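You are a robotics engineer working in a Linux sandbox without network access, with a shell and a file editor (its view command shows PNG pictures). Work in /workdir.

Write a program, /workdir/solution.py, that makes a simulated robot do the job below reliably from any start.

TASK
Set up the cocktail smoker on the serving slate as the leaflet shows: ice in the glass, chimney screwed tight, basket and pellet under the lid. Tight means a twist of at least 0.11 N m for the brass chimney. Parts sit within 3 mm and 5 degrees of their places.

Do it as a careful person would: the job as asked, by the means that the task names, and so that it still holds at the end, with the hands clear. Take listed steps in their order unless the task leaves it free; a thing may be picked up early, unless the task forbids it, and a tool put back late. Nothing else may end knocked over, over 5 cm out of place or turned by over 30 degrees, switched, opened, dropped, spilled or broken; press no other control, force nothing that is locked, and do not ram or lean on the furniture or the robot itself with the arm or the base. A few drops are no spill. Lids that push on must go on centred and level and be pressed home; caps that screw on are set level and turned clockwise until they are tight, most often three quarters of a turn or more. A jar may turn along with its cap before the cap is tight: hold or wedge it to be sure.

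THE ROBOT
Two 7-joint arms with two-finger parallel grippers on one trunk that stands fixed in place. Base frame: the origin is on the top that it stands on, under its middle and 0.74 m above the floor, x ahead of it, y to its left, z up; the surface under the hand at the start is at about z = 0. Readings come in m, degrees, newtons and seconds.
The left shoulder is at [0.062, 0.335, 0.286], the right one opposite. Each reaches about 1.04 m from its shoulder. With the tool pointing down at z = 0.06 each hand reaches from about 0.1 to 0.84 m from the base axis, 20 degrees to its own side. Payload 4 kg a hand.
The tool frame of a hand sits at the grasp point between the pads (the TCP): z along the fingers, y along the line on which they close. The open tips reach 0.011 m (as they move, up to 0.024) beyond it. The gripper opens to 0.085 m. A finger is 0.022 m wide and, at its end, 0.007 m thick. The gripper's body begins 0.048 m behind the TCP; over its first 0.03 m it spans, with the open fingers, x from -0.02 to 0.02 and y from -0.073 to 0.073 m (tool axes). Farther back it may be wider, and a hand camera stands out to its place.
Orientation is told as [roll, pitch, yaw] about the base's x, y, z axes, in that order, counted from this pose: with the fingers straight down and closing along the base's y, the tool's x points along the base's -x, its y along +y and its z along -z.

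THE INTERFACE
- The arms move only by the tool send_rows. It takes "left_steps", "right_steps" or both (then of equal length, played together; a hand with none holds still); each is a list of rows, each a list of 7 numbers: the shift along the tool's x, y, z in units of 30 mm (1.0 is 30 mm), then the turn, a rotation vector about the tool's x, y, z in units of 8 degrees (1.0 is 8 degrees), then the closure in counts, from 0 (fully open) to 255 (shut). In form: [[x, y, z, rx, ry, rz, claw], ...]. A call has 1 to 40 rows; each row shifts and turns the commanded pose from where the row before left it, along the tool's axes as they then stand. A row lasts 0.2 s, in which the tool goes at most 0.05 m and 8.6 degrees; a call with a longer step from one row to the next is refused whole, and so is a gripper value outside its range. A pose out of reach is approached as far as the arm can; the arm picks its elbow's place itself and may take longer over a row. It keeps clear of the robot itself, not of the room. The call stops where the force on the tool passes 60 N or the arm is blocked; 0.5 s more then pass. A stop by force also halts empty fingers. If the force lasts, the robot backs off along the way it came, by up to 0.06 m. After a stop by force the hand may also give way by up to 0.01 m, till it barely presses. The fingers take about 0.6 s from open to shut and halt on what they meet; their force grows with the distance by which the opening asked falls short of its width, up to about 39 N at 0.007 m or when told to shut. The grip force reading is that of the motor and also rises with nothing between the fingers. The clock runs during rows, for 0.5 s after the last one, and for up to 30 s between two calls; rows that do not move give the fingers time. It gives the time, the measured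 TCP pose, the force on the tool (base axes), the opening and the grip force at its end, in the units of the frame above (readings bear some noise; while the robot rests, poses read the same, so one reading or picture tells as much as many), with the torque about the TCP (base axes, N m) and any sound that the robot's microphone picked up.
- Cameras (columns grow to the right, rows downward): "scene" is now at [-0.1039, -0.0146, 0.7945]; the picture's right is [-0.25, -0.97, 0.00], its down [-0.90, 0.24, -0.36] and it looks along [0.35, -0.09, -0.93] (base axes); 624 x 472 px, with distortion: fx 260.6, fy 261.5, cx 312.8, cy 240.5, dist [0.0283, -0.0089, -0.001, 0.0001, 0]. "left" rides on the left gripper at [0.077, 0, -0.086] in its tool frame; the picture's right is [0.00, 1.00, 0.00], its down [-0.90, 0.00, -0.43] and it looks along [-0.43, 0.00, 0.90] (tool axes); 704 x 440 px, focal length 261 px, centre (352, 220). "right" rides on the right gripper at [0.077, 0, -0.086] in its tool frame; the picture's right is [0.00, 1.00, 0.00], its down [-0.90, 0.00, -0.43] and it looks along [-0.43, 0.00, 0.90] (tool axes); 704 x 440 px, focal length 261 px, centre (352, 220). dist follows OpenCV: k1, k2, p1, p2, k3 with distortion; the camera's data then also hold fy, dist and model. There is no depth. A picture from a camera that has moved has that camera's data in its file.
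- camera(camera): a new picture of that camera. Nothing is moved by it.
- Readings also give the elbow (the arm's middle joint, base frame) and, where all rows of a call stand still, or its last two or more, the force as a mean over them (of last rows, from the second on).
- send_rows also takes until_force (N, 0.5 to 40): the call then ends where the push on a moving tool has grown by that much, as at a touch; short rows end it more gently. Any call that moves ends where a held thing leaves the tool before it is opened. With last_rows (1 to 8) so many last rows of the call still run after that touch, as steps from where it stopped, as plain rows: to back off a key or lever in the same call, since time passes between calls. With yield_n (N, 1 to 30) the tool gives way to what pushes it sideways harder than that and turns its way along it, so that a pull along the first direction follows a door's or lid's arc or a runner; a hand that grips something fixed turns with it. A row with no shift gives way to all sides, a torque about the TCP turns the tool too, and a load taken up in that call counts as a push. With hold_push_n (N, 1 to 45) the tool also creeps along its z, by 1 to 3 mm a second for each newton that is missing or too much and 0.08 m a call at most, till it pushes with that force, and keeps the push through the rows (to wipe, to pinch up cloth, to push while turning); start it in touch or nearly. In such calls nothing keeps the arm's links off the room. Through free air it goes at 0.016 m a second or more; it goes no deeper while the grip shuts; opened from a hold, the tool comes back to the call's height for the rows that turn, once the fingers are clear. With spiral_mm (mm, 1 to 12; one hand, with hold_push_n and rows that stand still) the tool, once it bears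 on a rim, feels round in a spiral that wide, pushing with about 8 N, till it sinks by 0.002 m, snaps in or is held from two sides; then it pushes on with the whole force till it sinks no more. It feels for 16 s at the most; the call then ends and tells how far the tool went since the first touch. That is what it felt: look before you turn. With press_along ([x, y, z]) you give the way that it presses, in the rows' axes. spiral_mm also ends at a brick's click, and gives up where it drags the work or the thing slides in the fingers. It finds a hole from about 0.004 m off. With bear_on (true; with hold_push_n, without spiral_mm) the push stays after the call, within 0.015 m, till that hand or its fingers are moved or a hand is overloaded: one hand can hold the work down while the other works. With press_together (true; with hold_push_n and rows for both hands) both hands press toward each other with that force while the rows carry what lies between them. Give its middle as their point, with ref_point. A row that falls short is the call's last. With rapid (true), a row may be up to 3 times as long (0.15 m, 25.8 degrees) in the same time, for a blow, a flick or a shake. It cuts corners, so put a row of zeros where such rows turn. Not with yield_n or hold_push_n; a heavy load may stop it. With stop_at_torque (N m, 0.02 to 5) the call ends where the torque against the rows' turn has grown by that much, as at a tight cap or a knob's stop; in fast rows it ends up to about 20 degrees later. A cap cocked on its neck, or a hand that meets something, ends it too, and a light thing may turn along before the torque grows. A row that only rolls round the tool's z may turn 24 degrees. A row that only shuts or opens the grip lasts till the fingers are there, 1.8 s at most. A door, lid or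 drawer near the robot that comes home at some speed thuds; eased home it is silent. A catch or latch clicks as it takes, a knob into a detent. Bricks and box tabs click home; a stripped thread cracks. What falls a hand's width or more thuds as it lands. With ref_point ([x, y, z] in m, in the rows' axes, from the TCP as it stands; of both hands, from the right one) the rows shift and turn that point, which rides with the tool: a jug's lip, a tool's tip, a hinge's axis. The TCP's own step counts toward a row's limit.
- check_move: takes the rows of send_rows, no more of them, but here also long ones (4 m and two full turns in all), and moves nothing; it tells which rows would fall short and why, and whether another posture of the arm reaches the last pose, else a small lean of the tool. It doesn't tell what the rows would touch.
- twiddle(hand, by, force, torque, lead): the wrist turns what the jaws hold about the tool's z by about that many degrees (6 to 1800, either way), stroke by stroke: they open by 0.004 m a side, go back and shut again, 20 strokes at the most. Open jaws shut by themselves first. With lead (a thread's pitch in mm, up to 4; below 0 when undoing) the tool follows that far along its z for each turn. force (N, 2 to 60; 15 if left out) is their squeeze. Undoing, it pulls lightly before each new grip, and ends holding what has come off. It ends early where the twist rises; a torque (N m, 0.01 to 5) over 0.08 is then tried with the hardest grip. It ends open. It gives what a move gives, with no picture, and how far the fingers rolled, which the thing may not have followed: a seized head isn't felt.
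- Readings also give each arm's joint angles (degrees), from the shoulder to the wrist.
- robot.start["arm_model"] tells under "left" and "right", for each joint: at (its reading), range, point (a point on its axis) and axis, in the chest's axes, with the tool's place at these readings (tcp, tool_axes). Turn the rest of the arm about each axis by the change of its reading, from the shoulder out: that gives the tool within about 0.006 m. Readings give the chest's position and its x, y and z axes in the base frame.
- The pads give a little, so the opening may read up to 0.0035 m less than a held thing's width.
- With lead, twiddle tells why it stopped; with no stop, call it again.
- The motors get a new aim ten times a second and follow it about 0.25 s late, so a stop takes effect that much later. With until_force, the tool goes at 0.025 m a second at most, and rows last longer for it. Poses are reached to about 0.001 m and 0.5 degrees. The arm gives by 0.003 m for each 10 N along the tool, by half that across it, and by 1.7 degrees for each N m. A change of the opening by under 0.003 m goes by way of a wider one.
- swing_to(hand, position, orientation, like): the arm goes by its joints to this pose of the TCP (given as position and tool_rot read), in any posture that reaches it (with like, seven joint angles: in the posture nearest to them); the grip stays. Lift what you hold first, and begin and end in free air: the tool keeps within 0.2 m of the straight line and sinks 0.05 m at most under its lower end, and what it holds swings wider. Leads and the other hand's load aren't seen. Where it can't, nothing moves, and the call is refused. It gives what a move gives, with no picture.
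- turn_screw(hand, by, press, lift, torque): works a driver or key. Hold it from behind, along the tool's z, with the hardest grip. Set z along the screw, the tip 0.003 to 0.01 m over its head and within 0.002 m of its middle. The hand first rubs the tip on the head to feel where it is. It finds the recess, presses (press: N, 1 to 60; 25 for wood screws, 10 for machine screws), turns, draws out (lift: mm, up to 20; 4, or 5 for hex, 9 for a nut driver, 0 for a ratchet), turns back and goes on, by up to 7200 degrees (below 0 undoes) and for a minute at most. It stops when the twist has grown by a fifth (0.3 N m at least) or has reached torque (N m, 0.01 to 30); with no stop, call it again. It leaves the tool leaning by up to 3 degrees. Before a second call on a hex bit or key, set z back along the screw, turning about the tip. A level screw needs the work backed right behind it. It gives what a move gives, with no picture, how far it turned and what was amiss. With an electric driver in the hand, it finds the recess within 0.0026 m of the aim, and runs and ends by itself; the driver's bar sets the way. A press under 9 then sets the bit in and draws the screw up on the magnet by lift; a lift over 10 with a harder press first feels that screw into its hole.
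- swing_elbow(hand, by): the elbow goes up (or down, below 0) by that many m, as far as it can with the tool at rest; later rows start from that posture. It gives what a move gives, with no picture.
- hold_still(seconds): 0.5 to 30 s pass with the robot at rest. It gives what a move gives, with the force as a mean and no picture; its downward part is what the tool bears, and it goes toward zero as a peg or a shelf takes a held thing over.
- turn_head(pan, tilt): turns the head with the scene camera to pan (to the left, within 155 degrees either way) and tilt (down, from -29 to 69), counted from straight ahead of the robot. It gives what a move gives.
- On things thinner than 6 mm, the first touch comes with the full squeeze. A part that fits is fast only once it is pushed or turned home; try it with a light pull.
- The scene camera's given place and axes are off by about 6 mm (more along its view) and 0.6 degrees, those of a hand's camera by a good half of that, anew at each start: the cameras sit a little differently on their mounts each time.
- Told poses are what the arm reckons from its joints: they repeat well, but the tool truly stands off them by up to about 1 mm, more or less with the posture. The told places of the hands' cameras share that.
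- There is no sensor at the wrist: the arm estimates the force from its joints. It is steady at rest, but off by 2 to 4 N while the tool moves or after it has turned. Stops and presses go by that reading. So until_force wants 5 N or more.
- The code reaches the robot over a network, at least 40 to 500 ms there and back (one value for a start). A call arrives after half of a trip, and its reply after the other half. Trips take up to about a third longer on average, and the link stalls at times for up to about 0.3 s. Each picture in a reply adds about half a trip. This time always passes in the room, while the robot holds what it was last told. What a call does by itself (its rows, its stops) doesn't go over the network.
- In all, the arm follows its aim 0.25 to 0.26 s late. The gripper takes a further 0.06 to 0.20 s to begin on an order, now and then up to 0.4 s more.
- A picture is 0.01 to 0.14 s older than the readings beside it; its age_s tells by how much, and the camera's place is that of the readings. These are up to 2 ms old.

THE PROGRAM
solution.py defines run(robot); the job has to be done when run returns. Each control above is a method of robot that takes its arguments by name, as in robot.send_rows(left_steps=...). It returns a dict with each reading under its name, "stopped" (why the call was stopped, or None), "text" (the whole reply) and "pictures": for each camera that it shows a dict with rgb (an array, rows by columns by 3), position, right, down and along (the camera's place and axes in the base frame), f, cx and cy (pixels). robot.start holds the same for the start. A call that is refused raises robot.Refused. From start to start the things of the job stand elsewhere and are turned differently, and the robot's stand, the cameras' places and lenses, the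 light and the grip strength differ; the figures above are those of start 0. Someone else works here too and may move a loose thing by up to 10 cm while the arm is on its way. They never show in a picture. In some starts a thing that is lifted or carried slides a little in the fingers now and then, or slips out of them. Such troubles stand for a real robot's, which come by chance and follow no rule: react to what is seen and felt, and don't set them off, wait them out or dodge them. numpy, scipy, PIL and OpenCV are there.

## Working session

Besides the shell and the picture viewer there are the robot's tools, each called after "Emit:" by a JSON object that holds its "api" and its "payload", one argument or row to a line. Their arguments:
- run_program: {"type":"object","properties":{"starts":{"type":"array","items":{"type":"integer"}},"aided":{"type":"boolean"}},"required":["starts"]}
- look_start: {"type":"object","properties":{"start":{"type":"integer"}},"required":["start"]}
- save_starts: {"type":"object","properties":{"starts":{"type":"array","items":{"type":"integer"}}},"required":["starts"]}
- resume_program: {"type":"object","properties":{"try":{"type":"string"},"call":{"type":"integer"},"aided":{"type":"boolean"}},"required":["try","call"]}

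Start 0 reads:
time_s: 0.0
left_position: [0.4532, 0.077, 0.3378]
left_tool_rot: [0.0, 0.0, 0.0]
left_force: [0.0, 0.0, 0.0]
left_moment: [0.0, 0.0, 0.0]
left_grip_width: 0.0853
left_grasp_force: 0.1
left_joint angles: [19.9, 23.0, -20.1, 73.4, 7.8, 85.0, 140.8]
left_elbow: [0.215, 0.2799, 0.674]
right_position: [0.4364, -0.4142, 0.2718]
right_tool_rot: [0.0, 0.0, -0.1]
right_force: [0.0, 0.0, 0.0]
right_moment: [0.0, 0.0, 0.0]
right_grip_width: 0.0853
right_grasp_force: 0.0
right_joint angles: [42.6, 28.5, 82.6, 100.2, -29.0, 77.5, -134.2]
right_elbow: [0.2189, -0.199, 0.6531]
chest position: [0.0, 0.0001, 0.286]
chest axes: [[1.0, -0.0004, 0.0], [0.0004, 1.0, 0.0], [0.0, 0.0, 1.0]]
head pan, tilt: [-14.6, 68.8]
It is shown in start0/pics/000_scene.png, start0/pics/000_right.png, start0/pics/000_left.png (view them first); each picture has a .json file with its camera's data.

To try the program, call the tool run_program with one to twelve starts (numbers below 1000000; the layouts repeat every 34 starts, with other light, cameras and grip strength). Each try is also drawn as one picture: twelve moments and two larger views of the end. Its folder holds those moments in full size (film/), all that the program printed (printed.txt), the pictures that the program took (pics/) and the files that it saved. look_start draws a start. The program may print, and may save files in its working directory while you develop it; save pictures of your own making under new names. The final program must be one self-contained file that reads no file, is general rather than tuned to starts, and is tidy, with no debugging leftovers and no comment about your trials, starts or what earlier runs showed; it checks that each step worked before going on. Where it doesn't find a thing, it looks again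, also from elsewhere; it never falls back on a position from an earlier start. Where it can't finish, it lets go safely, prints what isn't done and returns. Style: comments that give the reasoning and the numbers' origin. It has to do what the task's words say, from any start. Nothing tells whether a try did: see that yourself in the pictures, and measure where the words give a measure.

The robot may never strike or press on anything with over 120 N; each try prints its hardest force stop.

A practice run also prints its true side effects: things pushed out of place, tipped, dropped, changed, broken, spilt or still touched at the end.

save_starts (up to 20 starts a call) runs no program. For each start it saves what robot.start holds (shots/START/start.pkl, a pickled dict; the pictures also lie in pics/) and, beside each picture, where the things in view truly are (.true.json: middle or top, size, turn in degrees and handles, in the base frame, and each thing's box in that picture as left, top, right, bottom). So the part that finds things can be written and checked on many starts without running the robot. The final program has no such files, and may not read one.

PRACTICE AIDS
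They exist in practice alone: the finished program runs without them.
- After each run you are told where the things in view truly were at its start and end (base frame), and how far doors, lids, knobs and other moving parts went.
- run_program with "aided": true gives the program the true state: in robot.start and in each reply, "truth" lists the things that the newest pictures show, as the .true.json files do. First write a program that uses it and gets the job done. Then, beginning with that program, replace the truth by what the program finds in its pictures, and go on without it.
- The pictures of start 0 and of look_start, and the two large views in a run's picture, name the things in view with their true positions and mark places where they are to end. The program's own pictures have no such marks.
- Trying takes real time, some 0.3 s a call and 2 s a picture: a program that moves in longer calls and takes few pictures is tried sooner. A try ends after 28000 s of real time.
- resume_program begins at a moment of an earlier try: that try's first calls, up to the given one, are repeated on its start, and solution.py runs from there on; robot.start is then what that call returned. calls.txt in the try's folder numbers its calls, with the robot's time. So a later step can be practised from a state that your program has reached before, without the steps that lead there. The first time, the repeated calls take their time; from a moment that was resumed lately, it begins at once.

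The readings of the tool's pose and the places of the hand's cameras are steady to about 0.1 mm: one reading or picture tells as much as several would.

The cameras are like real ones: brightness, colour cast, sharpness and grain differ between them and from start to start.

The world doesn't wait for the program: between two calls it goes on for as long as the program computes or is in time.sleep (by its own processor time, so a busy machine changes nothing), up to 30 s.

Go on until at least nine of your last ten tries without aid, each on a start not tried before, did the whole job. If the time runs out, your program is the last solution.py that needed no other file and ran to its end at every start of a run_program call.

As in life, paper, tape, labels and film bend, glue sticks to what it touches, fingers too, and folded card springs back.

```bash
cd /workdir; ls -laR . | head -50; cat start0/pics/*.json; nproc; free -g; python3 -c "import cv2, scipy, numpy; print(cv2.__version__, scipy.__version__, numpy.__version__)"
```

```text
.:
total 16
drwxr-xr-x  4 agent agent 4096 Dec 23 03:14 .
drwxr-xr-x 22 root  root  4096 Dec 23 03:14 ..
drwxr-xr-x  2 agent agent 4096 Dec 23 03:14 pics
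drwxr-xr-x  3 agent agent 4096 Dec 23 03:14 start0

./pics:
total 8
drwxr-xr-x 2 agent agent 4096 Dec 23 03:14 .
drwxr-xr-x 4 agent agent 4096 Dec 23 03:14 ..

./start0:
total 12
drwxr-xr-x 3 agent agent 4096 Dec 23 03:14 .
drwxr-xr-x 4 agent agent 4096 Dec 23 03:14 ..
drwxr-xr-x 2 agent agent 4096 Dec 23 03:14 pics

./start0/pics:
total 1260
drwxr-xr-x 2 agent agent   4096 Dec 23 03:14 .
drwxr-xr-x 3 agent agent   4096 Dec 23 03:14 ..
-rw-r--r-- 1 agent agent    197 Jan  1  1970 000_left.json
-rw-r--r-- 1 agent agent 458428 Jan  1  1970 000_left.png
-rw-r--r-- 1 agent agent    195 Jan  1  1970 000_right.json
-rw-r--r-- 1 agent agent 333455 Jan  1  1970 000_right.png
-rw-r--r-- 1 agent agent    278 Jan  1  1970 000_scene.json
-rw-r--r-- 1 agent agent 473260 Jan  1  1970 000_scene.png
{"position": [0.3771, 0.0768, 0.4237], "right": [0.0004, 1.0, -0.0004], "down": [0.9022, -0.0001, 0.4312], "along": [0.4312, -0.0006, -0.9022], "f": 260.8, "cx": 352.0, "cy": 220.0, "age_s": 0.038}{"position": [0.3596, -0.413, 0.3581], "right": [0.001, 1.0, -0.0001], "down": [0.9025, -0.001, 0.4307], "along": [0.4307, -0.0006, -0.9025], "f": 260.8, "cx": 352.0, "cy": 220.0, "age_s": 0.034}{"position": [-0.1039, -0.0146, 0.7945], "right": [-0.2524, -0.9676, 0.0], "down": [-0.9019, 0.2353, -0.3624], "along": [0.3506, -0.0915, -0.932], "f": 260.6, "cx": 312.8, "cy": 240.5, "fy": 261.5, "dist": [0.0283, -0.0089, -0.001, 0.0001, 0], "model": "radial", "age_s": 0.025}2
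               total        used        free      shared  buff/cache   available
Mem:               3           0           3           0           0           3
Swap:              0           0           0
4.12.0 1.16.1 2.3.5
```

View /workdir/start0/pics/000_scene.png

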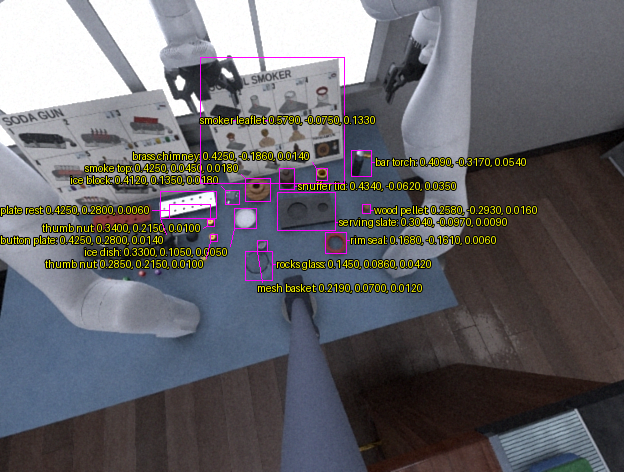

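View /workdir/start0/pics/000_right.png

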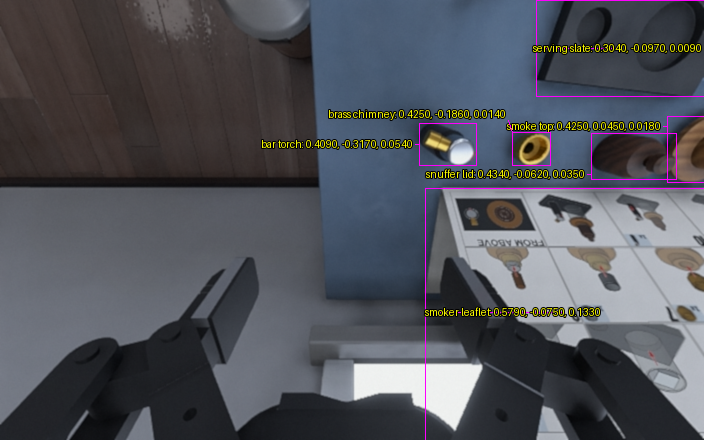

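View /workdir/start0/pics/000_left.png

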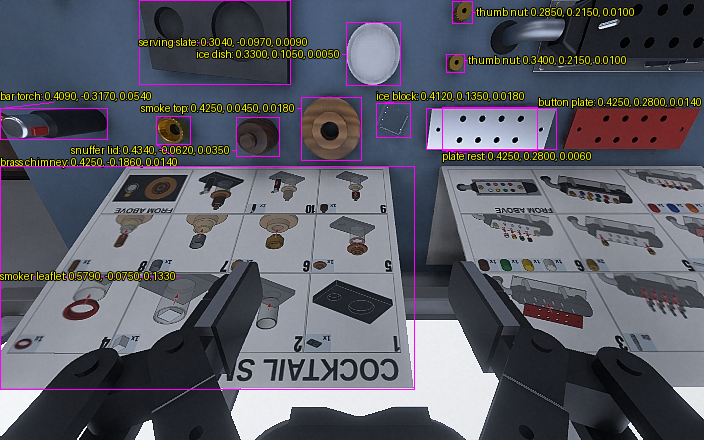

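Emit:
{"api": "save_starts", "payload": {
  "starts": [0,1,2,3,4,5,6,7,8,9,10,11,12,13,14,15,16,17,18,19]
}}

```text
shots/0: start.pkl, pics/000_scene.true.json, pics/000_right.true.json, pics/000_left.true.json
shots/1: start.pkl, pics/000_scene.true.json, pics/000_right.true.json, pics/000_left.true.json
shots/2: start.pkl, pics/000_scene.true.json, pics/000_right.true.json, pics/000_left.true.json
shots/3: start.pkl, pics/000_scene.true.json, pics/000_right.true.json, pics/000_left.true.json
shots/4: start.pkl, pics/000_scene.true.json, pics/000_right.true.json, pics/000_left.true.json
shots/5: start.pkl, pics/000_scene.true.json, pics/000_right.true.json, pics/000_left.true.json
shots/6: start.pkl, pics/000_scene.true.json, pics/000_right.true.json, pics/000_left.true.json
shots/7: start.pkl, pics/000_scene.true.json, pics/000_right.true.json, pics/000_left.true.json
shots/8: start.pkl, pics/000_scene.true.json, pics/000_right.true.json, pics/000_left.true.json
shots/9: start.pkl, pics/000_scene.true.json, pics/000_right.true.json, pics/000_left.true.json
shots/10: start.pkl, pics/000_scene.true.json, pics/000_right.true.json, pics/000_left.true.json
shots/11: start.pkl, pics/000_scene.true.json, pics/000_right.true.json, pics/000_left.true.json
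shots/12: start.pkl, pics/000_scene.true.json, pics/000_right.true.json, pics/000_left.true.json
shots/13: start.pkl, pics/000_scene.true.json, pics/000_right.true.json, pics/000_left.true.json
shots/14: start.pkl, pics/000_scene.true.json, pics/000_right.true.json, pics/000_left.true.json
shots/15: start.pkl, pics/000_scene.true.json, pics/000_right.true.json, pics/000_left.true.json
shots/16: start.pkl, pics/000_scene.true.json, pics/000_right.true.json, pics/000_left.true.json
shots/17: start.pkl, pics/000_scene.true.json, pics/000_right.true.json, pics/000_left.true.json
shots/18: start.pkl, pics/000_scene.true.json, pics/000_right.true.json, pics/000_left.true.json
shots/19: start.pkl, pics/000_scene.true.json, pics/000_right.true.json, pics/000_left.true.json
```

Emit:
{"api": "look_start", "payload": {
  "start": 1
}}

```text
time_s: 0.0
left_position: [0.5389, 0.0738, 0.3332]
left_tool_rot: [-0.1, -0.1, 0.0]
left_force: [0.0, 0.0, 0.0]
left_moment: [0.0, 0.0, 0.0]
left_grip_width: 0.0853
left_grasp_force: 0.1
left_joint angles: [16.2, 35.1, -25.6, 55.9, 14.4, 91.6, 142.9]
left_elbow: [0.292, 0.269, 0.6321]
right_position: [0.4519, -0.434, 0.2392]
right_tool_rot: [0.1, 0.1, 0.0]
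right_force: [0.0, 0.0, 0.0]
right_moment: [0.0, 0.0, 0.0]
right_grip_width: 0.0853
right_grasp_force: 0.1
right_joint angles: [27.0, 24.1, 59.4, 100.5, -22.3, 68.3, -141.3]
right_elbow: [0.221, -0.2568, 0.6679]
chest position: [0.0001, -0.0, 0.2857]
chest axes: [[1.0, -0.0004, 0.0], [0.0004, 1.0, 0.0], [0.0, 0.0, 1.0]]
head pan, tilt: [-7.7, 62.2]
pictures: runs/002_start1/pics/000_scene.png, runs/002_start1/pics/000_right.png, runs/002_start1/pics/000_left.png
```

Emit:
{"api": "save_starts", "payload": {
  "starts": [20,21,22,23,24,25,26,27,28,29,30,31,32,33]
}}

```text
shots/20: start.pkl, pics/000_scene.true.json, pics/000_right.true.json, pics/000_left.true.json
shots/21: start.pkl, pics/000_scene.true.json, pics/000_right.true.json, pics/000_left.true.json
shots/22: start.pkl, pics/000_scene.true.json, pics/000_right.true.json, pics/000_left.true.json
shots/23: start.pkl, pics/000_scene.true.json, pics/000_right.true.json, pics/000_left.true.json
shots/24: start.pkl, pics/000_scene.true.json, pics/000_right.true.json, pics/000_left.true.json
shots/25: start.pkl, pics/000_scene.true.json, pics/000_right.true.json, pics/000_left.true.json
shots/26: start.pkl, pics/000_scene.true.json, pics/000_right.true.json, pics/000_left.true.json
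shots/27: start.pkl, pics/000_scene.true.json, pics/000_right.true.json, pics/000_left.true.json
shots/28: start.pkl, pics/000_scene.true.json, pics/000_right.true.json, pics/000_left.true.json
shots/29: start.pkl, pics/000_scene.true.json, pics/000_right.true.json, pics/000_left.true.json
shots/30: start.pkl, pics/000_scene.true.json, pics/000_right.true.json, pics/000_left.true.json
shots/31: start.pkl, pics/000_scene.true.json, pics/000_right.true.json, pics/000_left.true.json
shots/32: start.pkl, pics/000_scene.true.json, pics/000_right.true.json, pics/000_left.true.json
shots/33: start.pkl, pics/000_scene.true.json, pics/000_right.true.json, pics/000_left.true.json
```

```bash
cd /workdir; cat shots/0/pics/000_scene.true.json; echo; python3 -c "
import pickle
d=pickle.load(open('shots/0/start.pkl','rb'))
for k,v in d.items():
    if k!='pictures': print(k,v)
for k,v in d['pictures'].items(): print(k,{a:(b if a!='rgb' else b.shape) for a,b in v.items()})
"
```

```text
{"time_s": 0.0, "things": [{"name": "serving slate", "centre": [0.304, -0.097, 0.009], "size": [0.18, 0.105, 0.018], "yaw": -96.0, "tilt": 0, "foot_top_z": [0.0, 0.018], "box": [277, 192, 335, 230]}, {"name": "rocks glass", "centre": [0.145, 0.086, 0.042], "size": [0.067, 0.067, 0.084], "yaw": -87.0, "tilt": 0, "foot_top_z": [0.0, 0.084], "box": [245, 251, 272, 280]}, {"name": "ice block", "centre": [0.412, 0.135, 0.018], "size": [0.036, 0.036, 0.036], "yaw": 158.0, "tilt": 0, "foot_top_z": [0.0, 0.036], "box": [225, 190, 239, 204]}, {"name": "rim seal", "centre": [0.168, -0.161, 0.006], "size": [0.069, 0.069, 0.011], "yaw": 35.0, "tilt": 0, "foot_top_z": [0.0, 0.011], "box": [325, 232, 346, 253]}, {"name": "smoke top", "centre": [0.425, 0.045, 0.018], "size": [0.088, 0.088, 0.036], "yaw": -90.0, "tilt":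 0, "foot_top_z": [0.0, 0.036], "box": [245, 178, 270, 201]}, {"name": "mesh basket", "centre": [0.219, 0.07, 0.012], "size": [0.027, 0.027, 0.024], "yaw": -167.0, "tilt": 0, "foot_top_z": [0.0, 0.024], "box": [257, 240, 267, 251]}, {"name": "wood pellet", "centre": [0.258, -0.293, 0.016], "size": [0.02, 0.02, 0.032], "yaw": -129.0, "tilt": 0, "foot_top_z": [0.0, 0.032], "box": [362, 204, 370, 213]}, {"name": "snuffer lid", "centre": [0.434, -0.062, 0.035], "size": [0.051, 0.051, 0.07], "yaw": -76.0, "tilt": 0, "foot_top_z": [0.0, 0.07], "box": [279, 168, 294, 189]}, {"name": "bar torch", "centre": [0.409, -0.317, 0.054], "size": [0.05, 0.033, 0.108], "yaw": -111.0, "tilt": 0, "foot_top_z": [0.0, 0.108], "box": [351, 150, 371, 176]}, {"name": "brass chimney", "centre": [0.425, -0.186, 0.014], "size": [0.038, 0.038, 0.028], "yaw": 18.0, "tilt": 0, "foot_top_z": [0.0, 0.028], "box": [316, 168, 327, 180]}, {"name": "smoker leaflet", "centre": [0.579, -0.075, 0.133], "size": [0.42, 0.193, 0.265], "yaw": -90.0, "tilt": 0, "foot_top_z": [0.0, 0.265], "box": [200, 57, 344, 183]}, {"name": "ice dish", "centre": [0.33, 0.105, 0.005], "size": [0.072, 0.07, 0.01], "yaw": -90.0, "tilt": 0, "foot_top_z": [0.0, 0.01], "box": [234, 208, 256, 228]}, {"name": "thumb nut", "centre": [0.34, 0.215, 0.01], "size": [0.021, 0.021, 0.02], "yaw": -90.0, "tilt": 0, "foot_top_z": [0.0, 0.02], "box": [207, 219, 214, 226]}, {"name": "button plate", "centre": [0.425, 0.28, 0.014], "size": [0.178, 0.057, 0.004], "yaw": -90.0, "tilt": 0, "foot_top_z": [0.012, 0.016], "box": [160, 191, 216, 218]}, {"name": "plate rest", "centre": [0.425, 0.28, 0.006], "size": [0.13, 0.06, 0.012], "yaw": -90.0, "tilt": 0, "foot_top_z": [0.0, 0.012], "box": [169, 204, 210, 218]}, {"name": "thumb nut", "centre": [0.285, 0.215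, 0.01], "size": [0.021, 0.021, 0.02], "yaw": -90.0, "tilt": 0, "foot_top_z": [0.0, 0.02], "box": [210, 234, 217, 241]}]}
stopped None
text time_s: 0.0
left_position: [0.4532, 0.077, 0.3378]
left_tool_rot: [0.0, 0.0, 0.0]
left_force: [0.0, 0.0, 0.0]
left_moment: [0.0, 0.0, 0.0]
left_grip_width: 0.0853
left_grasp_force: 0.1
left_joint angles: [19.9, 23.0, -20.1, 73.4, 7.8, 85.0, 140.8]
left_elbow: [0.215, 0.2799, 0.674]
right_position: [0.4364, -0.4142, 0.2718]
right_tool_rot: [0.0, 0.0, -0.1]
right_force: [0.0, 0.0, 0.0]
right_moment: [0.0, 0.0, 0.0]
right_grip_width: 0.0853
right_grasp_force: 0.0
right_joint angles: [42.6, 28.5, 82.6, 100.2, -29.0, 77.5, -134.2]
right_elbow: [0.2189, -0.199, 0.6531]
chest position: [0.0, 0.0001, 0.286]
chest axes: [[1.0, -0.0004, 0.0], [0.0004, 1.0, 0.0], [0.0, 0.0, 1.0]]
head pan, tilt: [-14.6, 68.8]
time_s 0.0
left_position [0.4532, 0.077, 0.3378]
left_tool_rot [0.0, 0.0, 0.0]
left_force [0.0, 0.0, 0.0]
left_moment [0.0, 0.0, 0.0]
left_grip_width 0.0853
left_grasp_force 0.1
left_joint angles [19.9, 23.0, -20.1, 73.4, 7.8, 85.0, 140.8]
left_elbow [0.215, 0.2799, 0.674]
right_position [0.4364, -0.4142, 0.2718]
right_tool_rot [0.0, 0.0, -0.1]
right_force [0.0, 0.0, 0.0]
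right_moment [0.0, 0.0, 0.0]
right_grip_width 0.0853
right_grasp_force 0.0
right_joint angles [42.6, 28.5, 82.6, 100.2, -29.0, 77.5, -134.2]
right_elbow [0.2189, -0.199, 0.6531]
chest position [0.0, 0.0001, 0.286]
chest axes [[1.0, -0.0004, 0.0], [0.0004, 1.0, 0.0], [0.0, 0.0, 1.0]]
head pan, tilt [-14.6, 68.8]
arm_model {'left': {'at': [19.87, 22.98, -20.13, 73.37, 7.76, 84.95, 140.82], 'range': [[-175.0, 175.0], [-126.0, 126.0], [-175.0, 175.0], [2.0, 145.0], [-175.0, 175.0], [-117.0, 117.0], [-175.0, 175.0]], 'point': [[0.06, 0.33, -0.1283], [0.0618, 0.3351, 0.0], [0.1412, 0.3131, 0.1937], [0.2145, 0.2803, 0.3883], [0.3715, 0.1441, 0.3708], [0.4532, 0.0773, 0.3615], [0.4531, 0.0771, 0.1941]], 'axis': [[0.0, 0.0, -1.0], [0.34, 0.9404, 0.0], [0.3671, -0.1327, 0.9207], [0.6171, 0.7753, -0.1343], [0.7719, -0.6296, -0.0877], [0.6321, 0.7749, 0.0003], [0.0003, 0.0001, -1.0]], 'slides': [False, False, False, False, False, False, False], 'tcp': [0.4531, 0.0771, 0.052], 'tool_axes': [[-1.0, 0.0004, -0.0003], [0.0004, 1.0, 0.0001], [0.0003, 0.0001, -1.0]]}, 'right': {'at': [42.59, 28.5, 82.6, 100.24, -29.01, 77.51, -134.2], 'range': [[-175.0, 175.0], [-126.0, 126.0], [-175.0, 175.0], [2.0, 145.0], [-175.0, 175.0], [-117.0, 117.0], [-175.0, 175.0]], 'point': [[0.06, -0.33, -0.1283], [0.0636, -0.334, 0.0], [0.1419, -0.2707, 0.1849], [0.2193, -0.1984, 0.3668], [0.3646, -0.3401, 0.3186], [0.4367, -0.4142, 0.2957], [0.4368, -0.414, 0.1282]], 'axis': [[0.0, 0.0, 1.0], [-0.6767, 0.7362, 0.0], [-0.3513, -0.3229, -0.8788], [0.5545, 0.6845, -0.4732], [-0.6799, 0.7006, 0.2167], [0.7176, 0.6964, 0.0002], [0.0, -0.0004, 1.0]], 'slides': [False, False, False, False, False, False, False], 'tcp': [0.4368, -0.4139, -0.0138], 'tool_axes': [[-1.0, 0.001, 0.0], [0.001, 1.0, 0.0004], [0.0, 0.0004,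 -1.0]]}}
scene {'position': array([-0.1039, -0.0146,  0.7945]), 'right': array([-0.2524, -0.9676,  0.    ]), 'down': array([-0.9019,  0.2353, -0.3624]), 'along': array([ 0.3506, -0.0915, -0.932 ]), 'f': 260.6, 'cx': 312.8, 'cy': 240.5, 'fy': 261.5, 'dist': array([ 0.0283, -0.0089, -0.001 ,  0.0001,  0.    ]), 'model': 'radial', 'age_s': 0.025, 'rgb': (472, 624, 3)}
right {'position': array([ 0.3596, -0.413 ,  0.3581]), 'right': array([ 1.e-03,  1.e+00, -1.e-04]), 'down': array([ 0.9025, -0.001 ,  0.4307]), 'along': array([ 4.307e-01, -6.000e-04, -9.025e-01]), 'f': 260.8, 'cx': 352.0, 'cy': 220.0, 'age_s': 0.034, 'rgb': (440, 704, 3)}
left {'position': array([0.3771, 0.0768, 0.4237]), 'right': array([ 4.e-04,  1.e+00, -4.e-04]), 'down': array([ 9.022e-01, -1.000e-04,  4.312e-01]), 'along': array([ 4.312e-01, -6.000e-04, -9.022e-01]), 'f': 260.8, 'cx': 352.0, 'cy': 220.0, 'age_s': 0.038, 'rgb': (440, 704, 3)}
```

View /workdir/runs/002_start1/pics/000_scene.png

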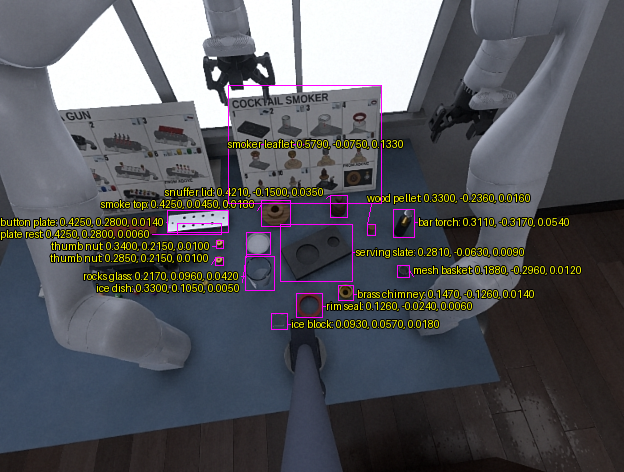

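```bash
cd /workdir; mkdir -p dev; cat > dev/tab.py <<'E'
import json,pickle,numpy as np
from collections import defaultdict
T=defaultdict(dict)
for s in range(34):
    for c in ['scene','left','right']:
        for t in json.load(open(f'shots/{s}/pics/000_{c}.true.json'))['things']:
            T[t['name']][s]=t
for n,d in T.items():
    C=np.array([t['centre'] for t in d.values()]);S=np.array([t['size'] for t in d.values()])
    Y=[t['yaw'] for t in d.values()]
    print(n,len(d),'c',C.min(0),C.max(0),'s',S.min(0),S.max(0),'yaw',min(Y),max(Y),'tilt',set(t['tilt'] for t in d.values()), set(k for t in d.values() for k in t)-{'name','centre','size','yaw','tilt','foot_top_z','box'})
for s in range(34):
    d=pickle.load(open(f'shots/{s}/start.pkl','rb'))
    print(s,d['left_position'],d['right_position'],d['head pan, tilt'],d['chest position'],d['pictures']['left']['f'],d['pictures']['right']['f'],d['pictures']['scene']['f'], T['serving slate'][s]['centre'],T['serving slate'][s]['yaw'])
E
python3 dev/tab.py; python3 -c "import matplotlib; print(matplotlib.__version__)"; pip list 2>/dev/null
```

```text
serving slate 34 c [ 0.233 -0.315  0.009] [ 0.404 -0.001  0.009] s [0.18  0.105 0.018] [0.18  0.105 0.018] yaw -99.0 89.0 tilt {0} set()
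rocks glass 34 c [ 0.085 -0.267  0.042] [0.419 0.18  0.042] s [0.067 0.067 0.084] [0.067 0.067 0.084] yaw -180.0 179.0 tilt {0} set()
ice block 34 c [ 0.038 -0.369  0.018] [0.541 0.208 0.022] s [0.036 0.036 0.036] [0.036 0.036 0.036] yaw -177.0 175.0 tilt {0} set()
rim seal 34 c [ 0.032 -0.372  0.006] [0.274 0.067 0.006] s [0.069 0.069 0.011] [0.069 0.069 0.011] yaw -174.0 171.0 tilt {0} set()
smoke top 34 c [ 0.066 -0.131  0.018] [0.475 0.201 0.018] s [0.088 0.088 0.036] [0.088 0.088 0.036] yaw -142.0 77.0 tilt {0} set()
mesh basket 34 c [ 0.107 -0.433  0.012] [0.431 0.07  0.012] s [0.027 0.027 0.024] [0.027 0.027 0.024] yaw -167.0 171.0 tilt {0} set()
wood pellet 34 c [ 0.016 -0.377  0.016] [0.488 0.021 0.016] s [0.02  0.02  0.032] [0.02  0.02  0.032] yaw -178.0 164.0 tilt {0} set()
snuffer lid 34 c [ 0.006 -0.393  0.035] [ 0.478 -0.015  0.035] s [0.051 0.051 0.07 ] [0.051 0.051 0.07 ] yaw -176.0 148.0 tilt {0} set()
bar torch 34 c [ 0.08  -0.436  0.054] [0.452 0.021 0.054] s [0.05  0.033 0.108] [0.05  0.033 0.108] yaw -173.0 145.0 tilt {0} set()
brass chimney 34 c [ 0.094 -0.406  0.014] [0.46  0.201 0.014] s [0.038 0.038 0.028] [0.038 0.038 0.028] yaw -180.0 165.0 tilt {0} set()
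smoker leaflet 33 c [ 0.524 -0.226  0.133] [ 0.629 -0.021  0.133] s [0.42  0.193 0.265] [0.42  0.193 0.265] yaw -90.0 -88.0 tilt {0} set()
ice dish 34 c [ 0.27  -0.054  0.005] [0.38  0.161 0.005] s [0.072 0.07  0.01 ] [0.072 0.07  0.01 ] yaw -100.0 -77.0 tilt {0} set()
thumb nut 33 c [0.235 0.065 0.01 ] [0.34  0.265 0.01 ] s [0.021 0.021 0.02 ] [0.021 0.021 0.02 ] yaw -90.0 -90.0 tilt {0} set()
button plate 33 c [0.375 0.13  0.014] [0.475 0.33  0.014] s [0.178 0.057 0.004] [0.178 0.057 0.004] yaw -90.0 -90.0 tilt {0} set()
plate rest 31 c [0.375 0.13  0.006] [0.475 0.33  0.006] s [0.13  0.06  0.012] [0.13  0.06  0.012] yaw -90.0 -90.0 tilt {0} set()
soda gun leaflet 2 c [0.529 0.28  0.133] [0.529 0.48  0.133] s [0.42  0.193 0.265] [0.42  0.193 0.265] yaw -90.0 -90.0 tilt {0} set()
yellow button 3 c [0.273 0.153 0.007] [0.273 0.203 0.007] s [0.015 0.015 0.014] [0.015 0.015 0.014] yaw -90.0 -90.0 tilt {0} set()
0 [0.4532, 0.077, 0.3378] [0.4364, -0.4142, 0.2718] [-14.6, 68.8] [0.0, 0.0001, 0.286] 260.8 260.8 260.6 [0.304, -0.097, 0.009] -96.0
1 [0.5389, 0.0738, 0.3332] [0.4519, -0.434, 0.2392] [-7.7, 62.2] [0.0001, -0.0, 0.2857] 260.8 260.8 303.2 [0.281, -0.063, 0.009] -69.0
2 [0.5428, -0.0294, 0.2961] [0.4401, -0.4581, 0.3334] [-27.2, 55.8] [0.0001, 0.0, 0.2858] 260.8 260.8 304.0 [0.352, -0.153, 0.009] -83.0
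3 [0.5386, -0.0738, 0.3182] [0.3917, -0.6022, 0.3481] [-21.6, 64.9] [0.0, -0.0, 0.2859] 260.8 260.8 303.0 [0.285, -0.151, 0.009] -77.0
4 [0.5434, 0.0056, 0.3195] [0.4243, -0.3398, 0.3013] [-0.8, 68.8] [-0.0001, -0.0002, 0.2858] 260.8 260.8 305.0 [0.31, -0.075, 0.009] -90.0
5 [0.5425, 0.0235, 0.2949] [0.444, -0.4425, 0.261] [-19.6, 68.8] [-0.0001, 0.0002, 0.2858] 260.8 260.8 258.4 [0.275, -0.145, 0.009] 83.0
6 [0.3761, -0.0025, 0.2653] [0.4909, -0.4976, 0.3345] [-4.9, 62.7] [0.0, 0.0, 0.2858] 260.8 260.8 260.3 [0.349, -0.109, 0.009] 2.0
7 [0.4564, 0.0547, 0.2583] [0.4774, -0.4483, 0.24] [2.8, 67.1] [-0.0001, 0.0, 0.2858] 260.8 260.8 277.1 [0.271, -0.063, 0.009] -86.0
8 [0.5409, 0.052, 0.3185] [0.4175, -0.3475, 0.2949] [-4.6, 68.8] [-0.0, -0.0001, 0.2858] 260.8 260.8 245.4 [0.304, -0.11, 0.009] -93.0
9 [0.5378, 0.0767, 0.3194] [0.4349, -0.4516, 0.2586] [-23.4, 62.6] [-0.0, 0.0, 0.2859] 260.8 260.8 315.7 [0.317, -0.107, 0.009] -88.0
10 [0.5429, -0.0037, 0.3125] [0.4609, -0.5746, 0.2824] [-36.3, 61.5] [-0.0, -0.0, 0.2858] 260.8 260.8 237.3 [0.233, -0.252, 0.009] -89.0
11 [0.3692, 0.0709, 0.3359] [0.5589, -0.391, 0.2481] [7.0, 65.8] [-0.0001, -0.0002, 0.2859] 260.8 260.8 245.6 [0.302, -0.121, 0.009] -86.0
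12 [0.3754, -0.0237, 0.2779] [0.415, -0.614, 0.306] [-28.0, 58.4] [0.0001, -0.0002, 0.2857] 260.8 260.8 234.4 [0.36, -0.175, 0.009] -90.0
13 [0.5399, 0.0602, 0.312] [0.5291, -0.3934, 0.2979] [-21.5, 64.4] [0.0001, -0.0, 0.2858] 260.8 260.8 304.3 [0.353, -0.119, 0.009] -91.0
14 [0.4422, 0.1276, 0.2655] [0.4408, -0.3176, 0.3068] [2.5, 65.9] [-0.0001, -0.0, 0.2858] 260.8 260.8 299.1 [0.295, -0.056, 0.009] -95.0
15 [0.4466, 0.1113, 0.3243] [0.417, -0.194, 0.3484] [-10.9, 67.0] [-0.0003, 0.0001, 0.2856] 260.8 260.8 260.7 [0.307, -0.089, 0.009] -92.0
16 [0.3762, 0.003, 0.2527] [0.4493, -0.3762, 0.2837] [-28.7, 63.1] [0.0001, -0.0001, 0.2859] 260.8 260.8 307.5 [0.283, -0.149, 0.009] -94.0
17 [0.5405, -0.0559, 0.3017] [0.4202, -0.6239, 0.3328] [-29.3, 68.6] [0.0002, -0.0001, 0.2858] 260.8 260.8 298.1 [0.284, -0.203, 0.009] -99.0
18 [0.3755, -0.015, 0.2648] [0.4085, -0.466, 0.3275] [-8.9, 63.4] [-0.0, -0.0001, 0.2857] 260.8 260.8 287.2 [0.404, -0.315, 0.009] 72.0
19 [0.5432, -0.0131, 0.3219] [0.4365, -0.4949, 0.3309] [-22.8, 62.9] [0.0, -0.0002, 0.2857] 260.8 260.8 242.8 [0.355, -0.162, 0.009] -84.0
20 [0.4483, 0.1018, 0.2706] [0.4821, -0.2508, 0.2585] [-27.4, 63.2] [0.0001, 0.0001, 0.2858] 260.8 260.8 264.3 [0.31, -0.075, 0.009] -90.0
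21 [0.5433, -0.0017, 0.3009] [0.4909, -0.4704, 0.3324] [-24.7, 55.8] [-0.0, -0.0001, 0.2857] 260.8 260.8 256.1 [0.315, -0.112, 0.009] -89.0
22 [0.3756, 0.026, 0.2628] [0.3864, -0.3821, 0.3217] [-1.9, 68.8] [-0.0001, -0.0001, 0.2857] 260.8 260.8 324.6 [0.28, -0.114, 0.009] -84.0
23 [0.5426, -0.0287, 0.2986] [0.4562, -0.5476, 0.2788] [-24.7, 64.3] [0.0001, -0.0, 0.286] 260.8 260.8 235.3 [0.28, -0.162, 0.009] -91.0
24 [0.541, 0.0494, 0.3351] [0.4405, -0.3197, 0.244] [2.7, 67.0] [-0.0, -0.0001, 0.2858] 260.8 260.8 284.3 [0.31, -0.075, 0.009] -90.0
25 [0.3761, -0.0074, 0.2461] [0.4317, -0.3932, 0.3166] [-14.3, 62.6] [0.0, 0.0, 0.2857] 260.8 260.8 240.6 [0.358, -0.096, 0.009] -93.0
26 [0.4461, 0.113, 0.2433] [0.4651, -0.2808, 0.2989] [-14.8, 65.2] [-0.0002, 0.0001, 0.2858] 260.8 260.8 270.0 [0.281, -0.051, 0.009] -95.0
27 [0.5427, 0.0208, 0.3496] [0.4553, -0.5985, 0.2661] [-34.6, 61.2] [0.0, 0.0001, 0.2856] 260.8 260.8 298.4 [0.306, -0.204, 0.009] 89.0
28 [0.4521, -0.0825, 0.3162] [0.4107, -0.4573, 0.27] [-30.4, 63.8] [0.0002, 0.0001, 0.2859] 260.8 260.8 261.9 [0.26, -0.225, 0.009] -90.0
29 [0.4811, 0.2535, 0.2853] [0.4994, -0.2148, 0.2977] [-4.4, 68.8] [-0.0001, 0.0, 0.2858] 260.8 260.8 253.8 [0.262, -0.001, 0.009] -89.0
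30 [0.3634, 0.0968, 0.3434] [0.4302, -0.3324, 0.3125] [-5.3, 68.8] [-0.0, -0.0001, 0.2858] 260.8 260.8 296.7 [0.31, -0.075, 0.009] -90.0
31 [0.5433, 0.0083, 0.3339] [0.4386, -0.401, 0.2919] [-7.7, 66.4] [0.0002, -0.0, 0.2858] 260.8 260.8 240.0 [0.362, -0.131, 0.009] 86.0
32 [0.542, -0.0418, 0.3378] [0.4499, -0.6031, 0.2701] [-11.0, 68.0] [-0.0, -0.0, 0.2858] 260.8 260.8 252.2 [0.256, -0.102, 0.009] -88.0
33 [0.4528, 0.0802, 0.3449] [0.5349, -0.3755, 0.2605] [-22.7, 68.1] [0.0001, 0.0, 0.2858] 260.8 260.8 246.2 [0.304, -0.061, 0.009] -91.0Traceback (most recent call last):
  File "<string>", line 1, in <module>
    import matplotlib; print(matplotlib.__version__)
    ^^^^^^^^^^^^^^^^^
ModuleNotFoundError: No module named 'matplotlib'
```

```bash
cd /workdir; cat > dev/layouts.py <<'E'
import json,pickle,numpy as np,cv2
cols={'serving slate':(90,90,90),'rocks glass':(255,200,100),'ice block':(255,255,0),'rim seal':(0,0,255),'smoke top':(30,120,200),'mesh basket':(0,0,0),'wood pellet':(0,160,0),'snuffer lid':(20,40,100),'bar torch':(255,0,255),'brass chimney':(0,200,255)}
ims=[]
for s in range(34):
    th={}
    for c in ['scene','left','right']:
        for t in json.load(open(f'shots/{s}/pics/000_{c}.true.json'))['things']:
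            th[t['name']+str(t['centre'])]=t
    im=np.full((280,330,3),255,np.uint8)
    P=lambda p:(int((0.35-p[1])*400),int((0.65-p[0])*400))
    cv2.circle(im,P((0,0)),18,(0,0,0),1)
    for t in th.values():
        c=cols.get(t['name'],(200,200,200));a=np.radians(t['yaw']);R=np.array([[np.cos(a),-np.sin(a)],[np.sin(a),np.cos(a)]])
        if abs(t['size'][0]-t['size'][1])<.003 and t['name']!='ice block':
            cv2.circle(im,P(t['centre']),int(t['size'][0]*200),c,-1)
        else:
            pts=[P(np.array(t['centre'][:2])+R@(np.array(k)*t['size'][:2]/2)) for k in [(1,1),(1,-1),(-1,-1),(-1,1)]]
            cv2.polylines(im,[np.array(pts)],True,c,2)
    cv2.putText(im,str(s),(5,20),0,.6,(0,0,0),2); cv2.rectangle(im,(0,0),(329,279),(0,0,0),1)
    ims.append(im)
ims+=[ims[0]*0]*2
cv2.imwrite('dev/layouts.png',np.vstack([np.hstack(ims[i*6:i*6+6]) for i in range(6)]))
ims=[cv2.imread(f'shots/{s}/pics/000_scene.png') for s in range(34)]
ims+=[ims[0]*0]*2
for k in range(3):
    cv2.imwrite(f'dev/scenes{k}.png',np.vstack([np.hstack(ims[k*12+i*3:k*12+i*3+3]) for i in range(4)]))
E
python3 dev/layouts.py
```

```text
(no output)
```

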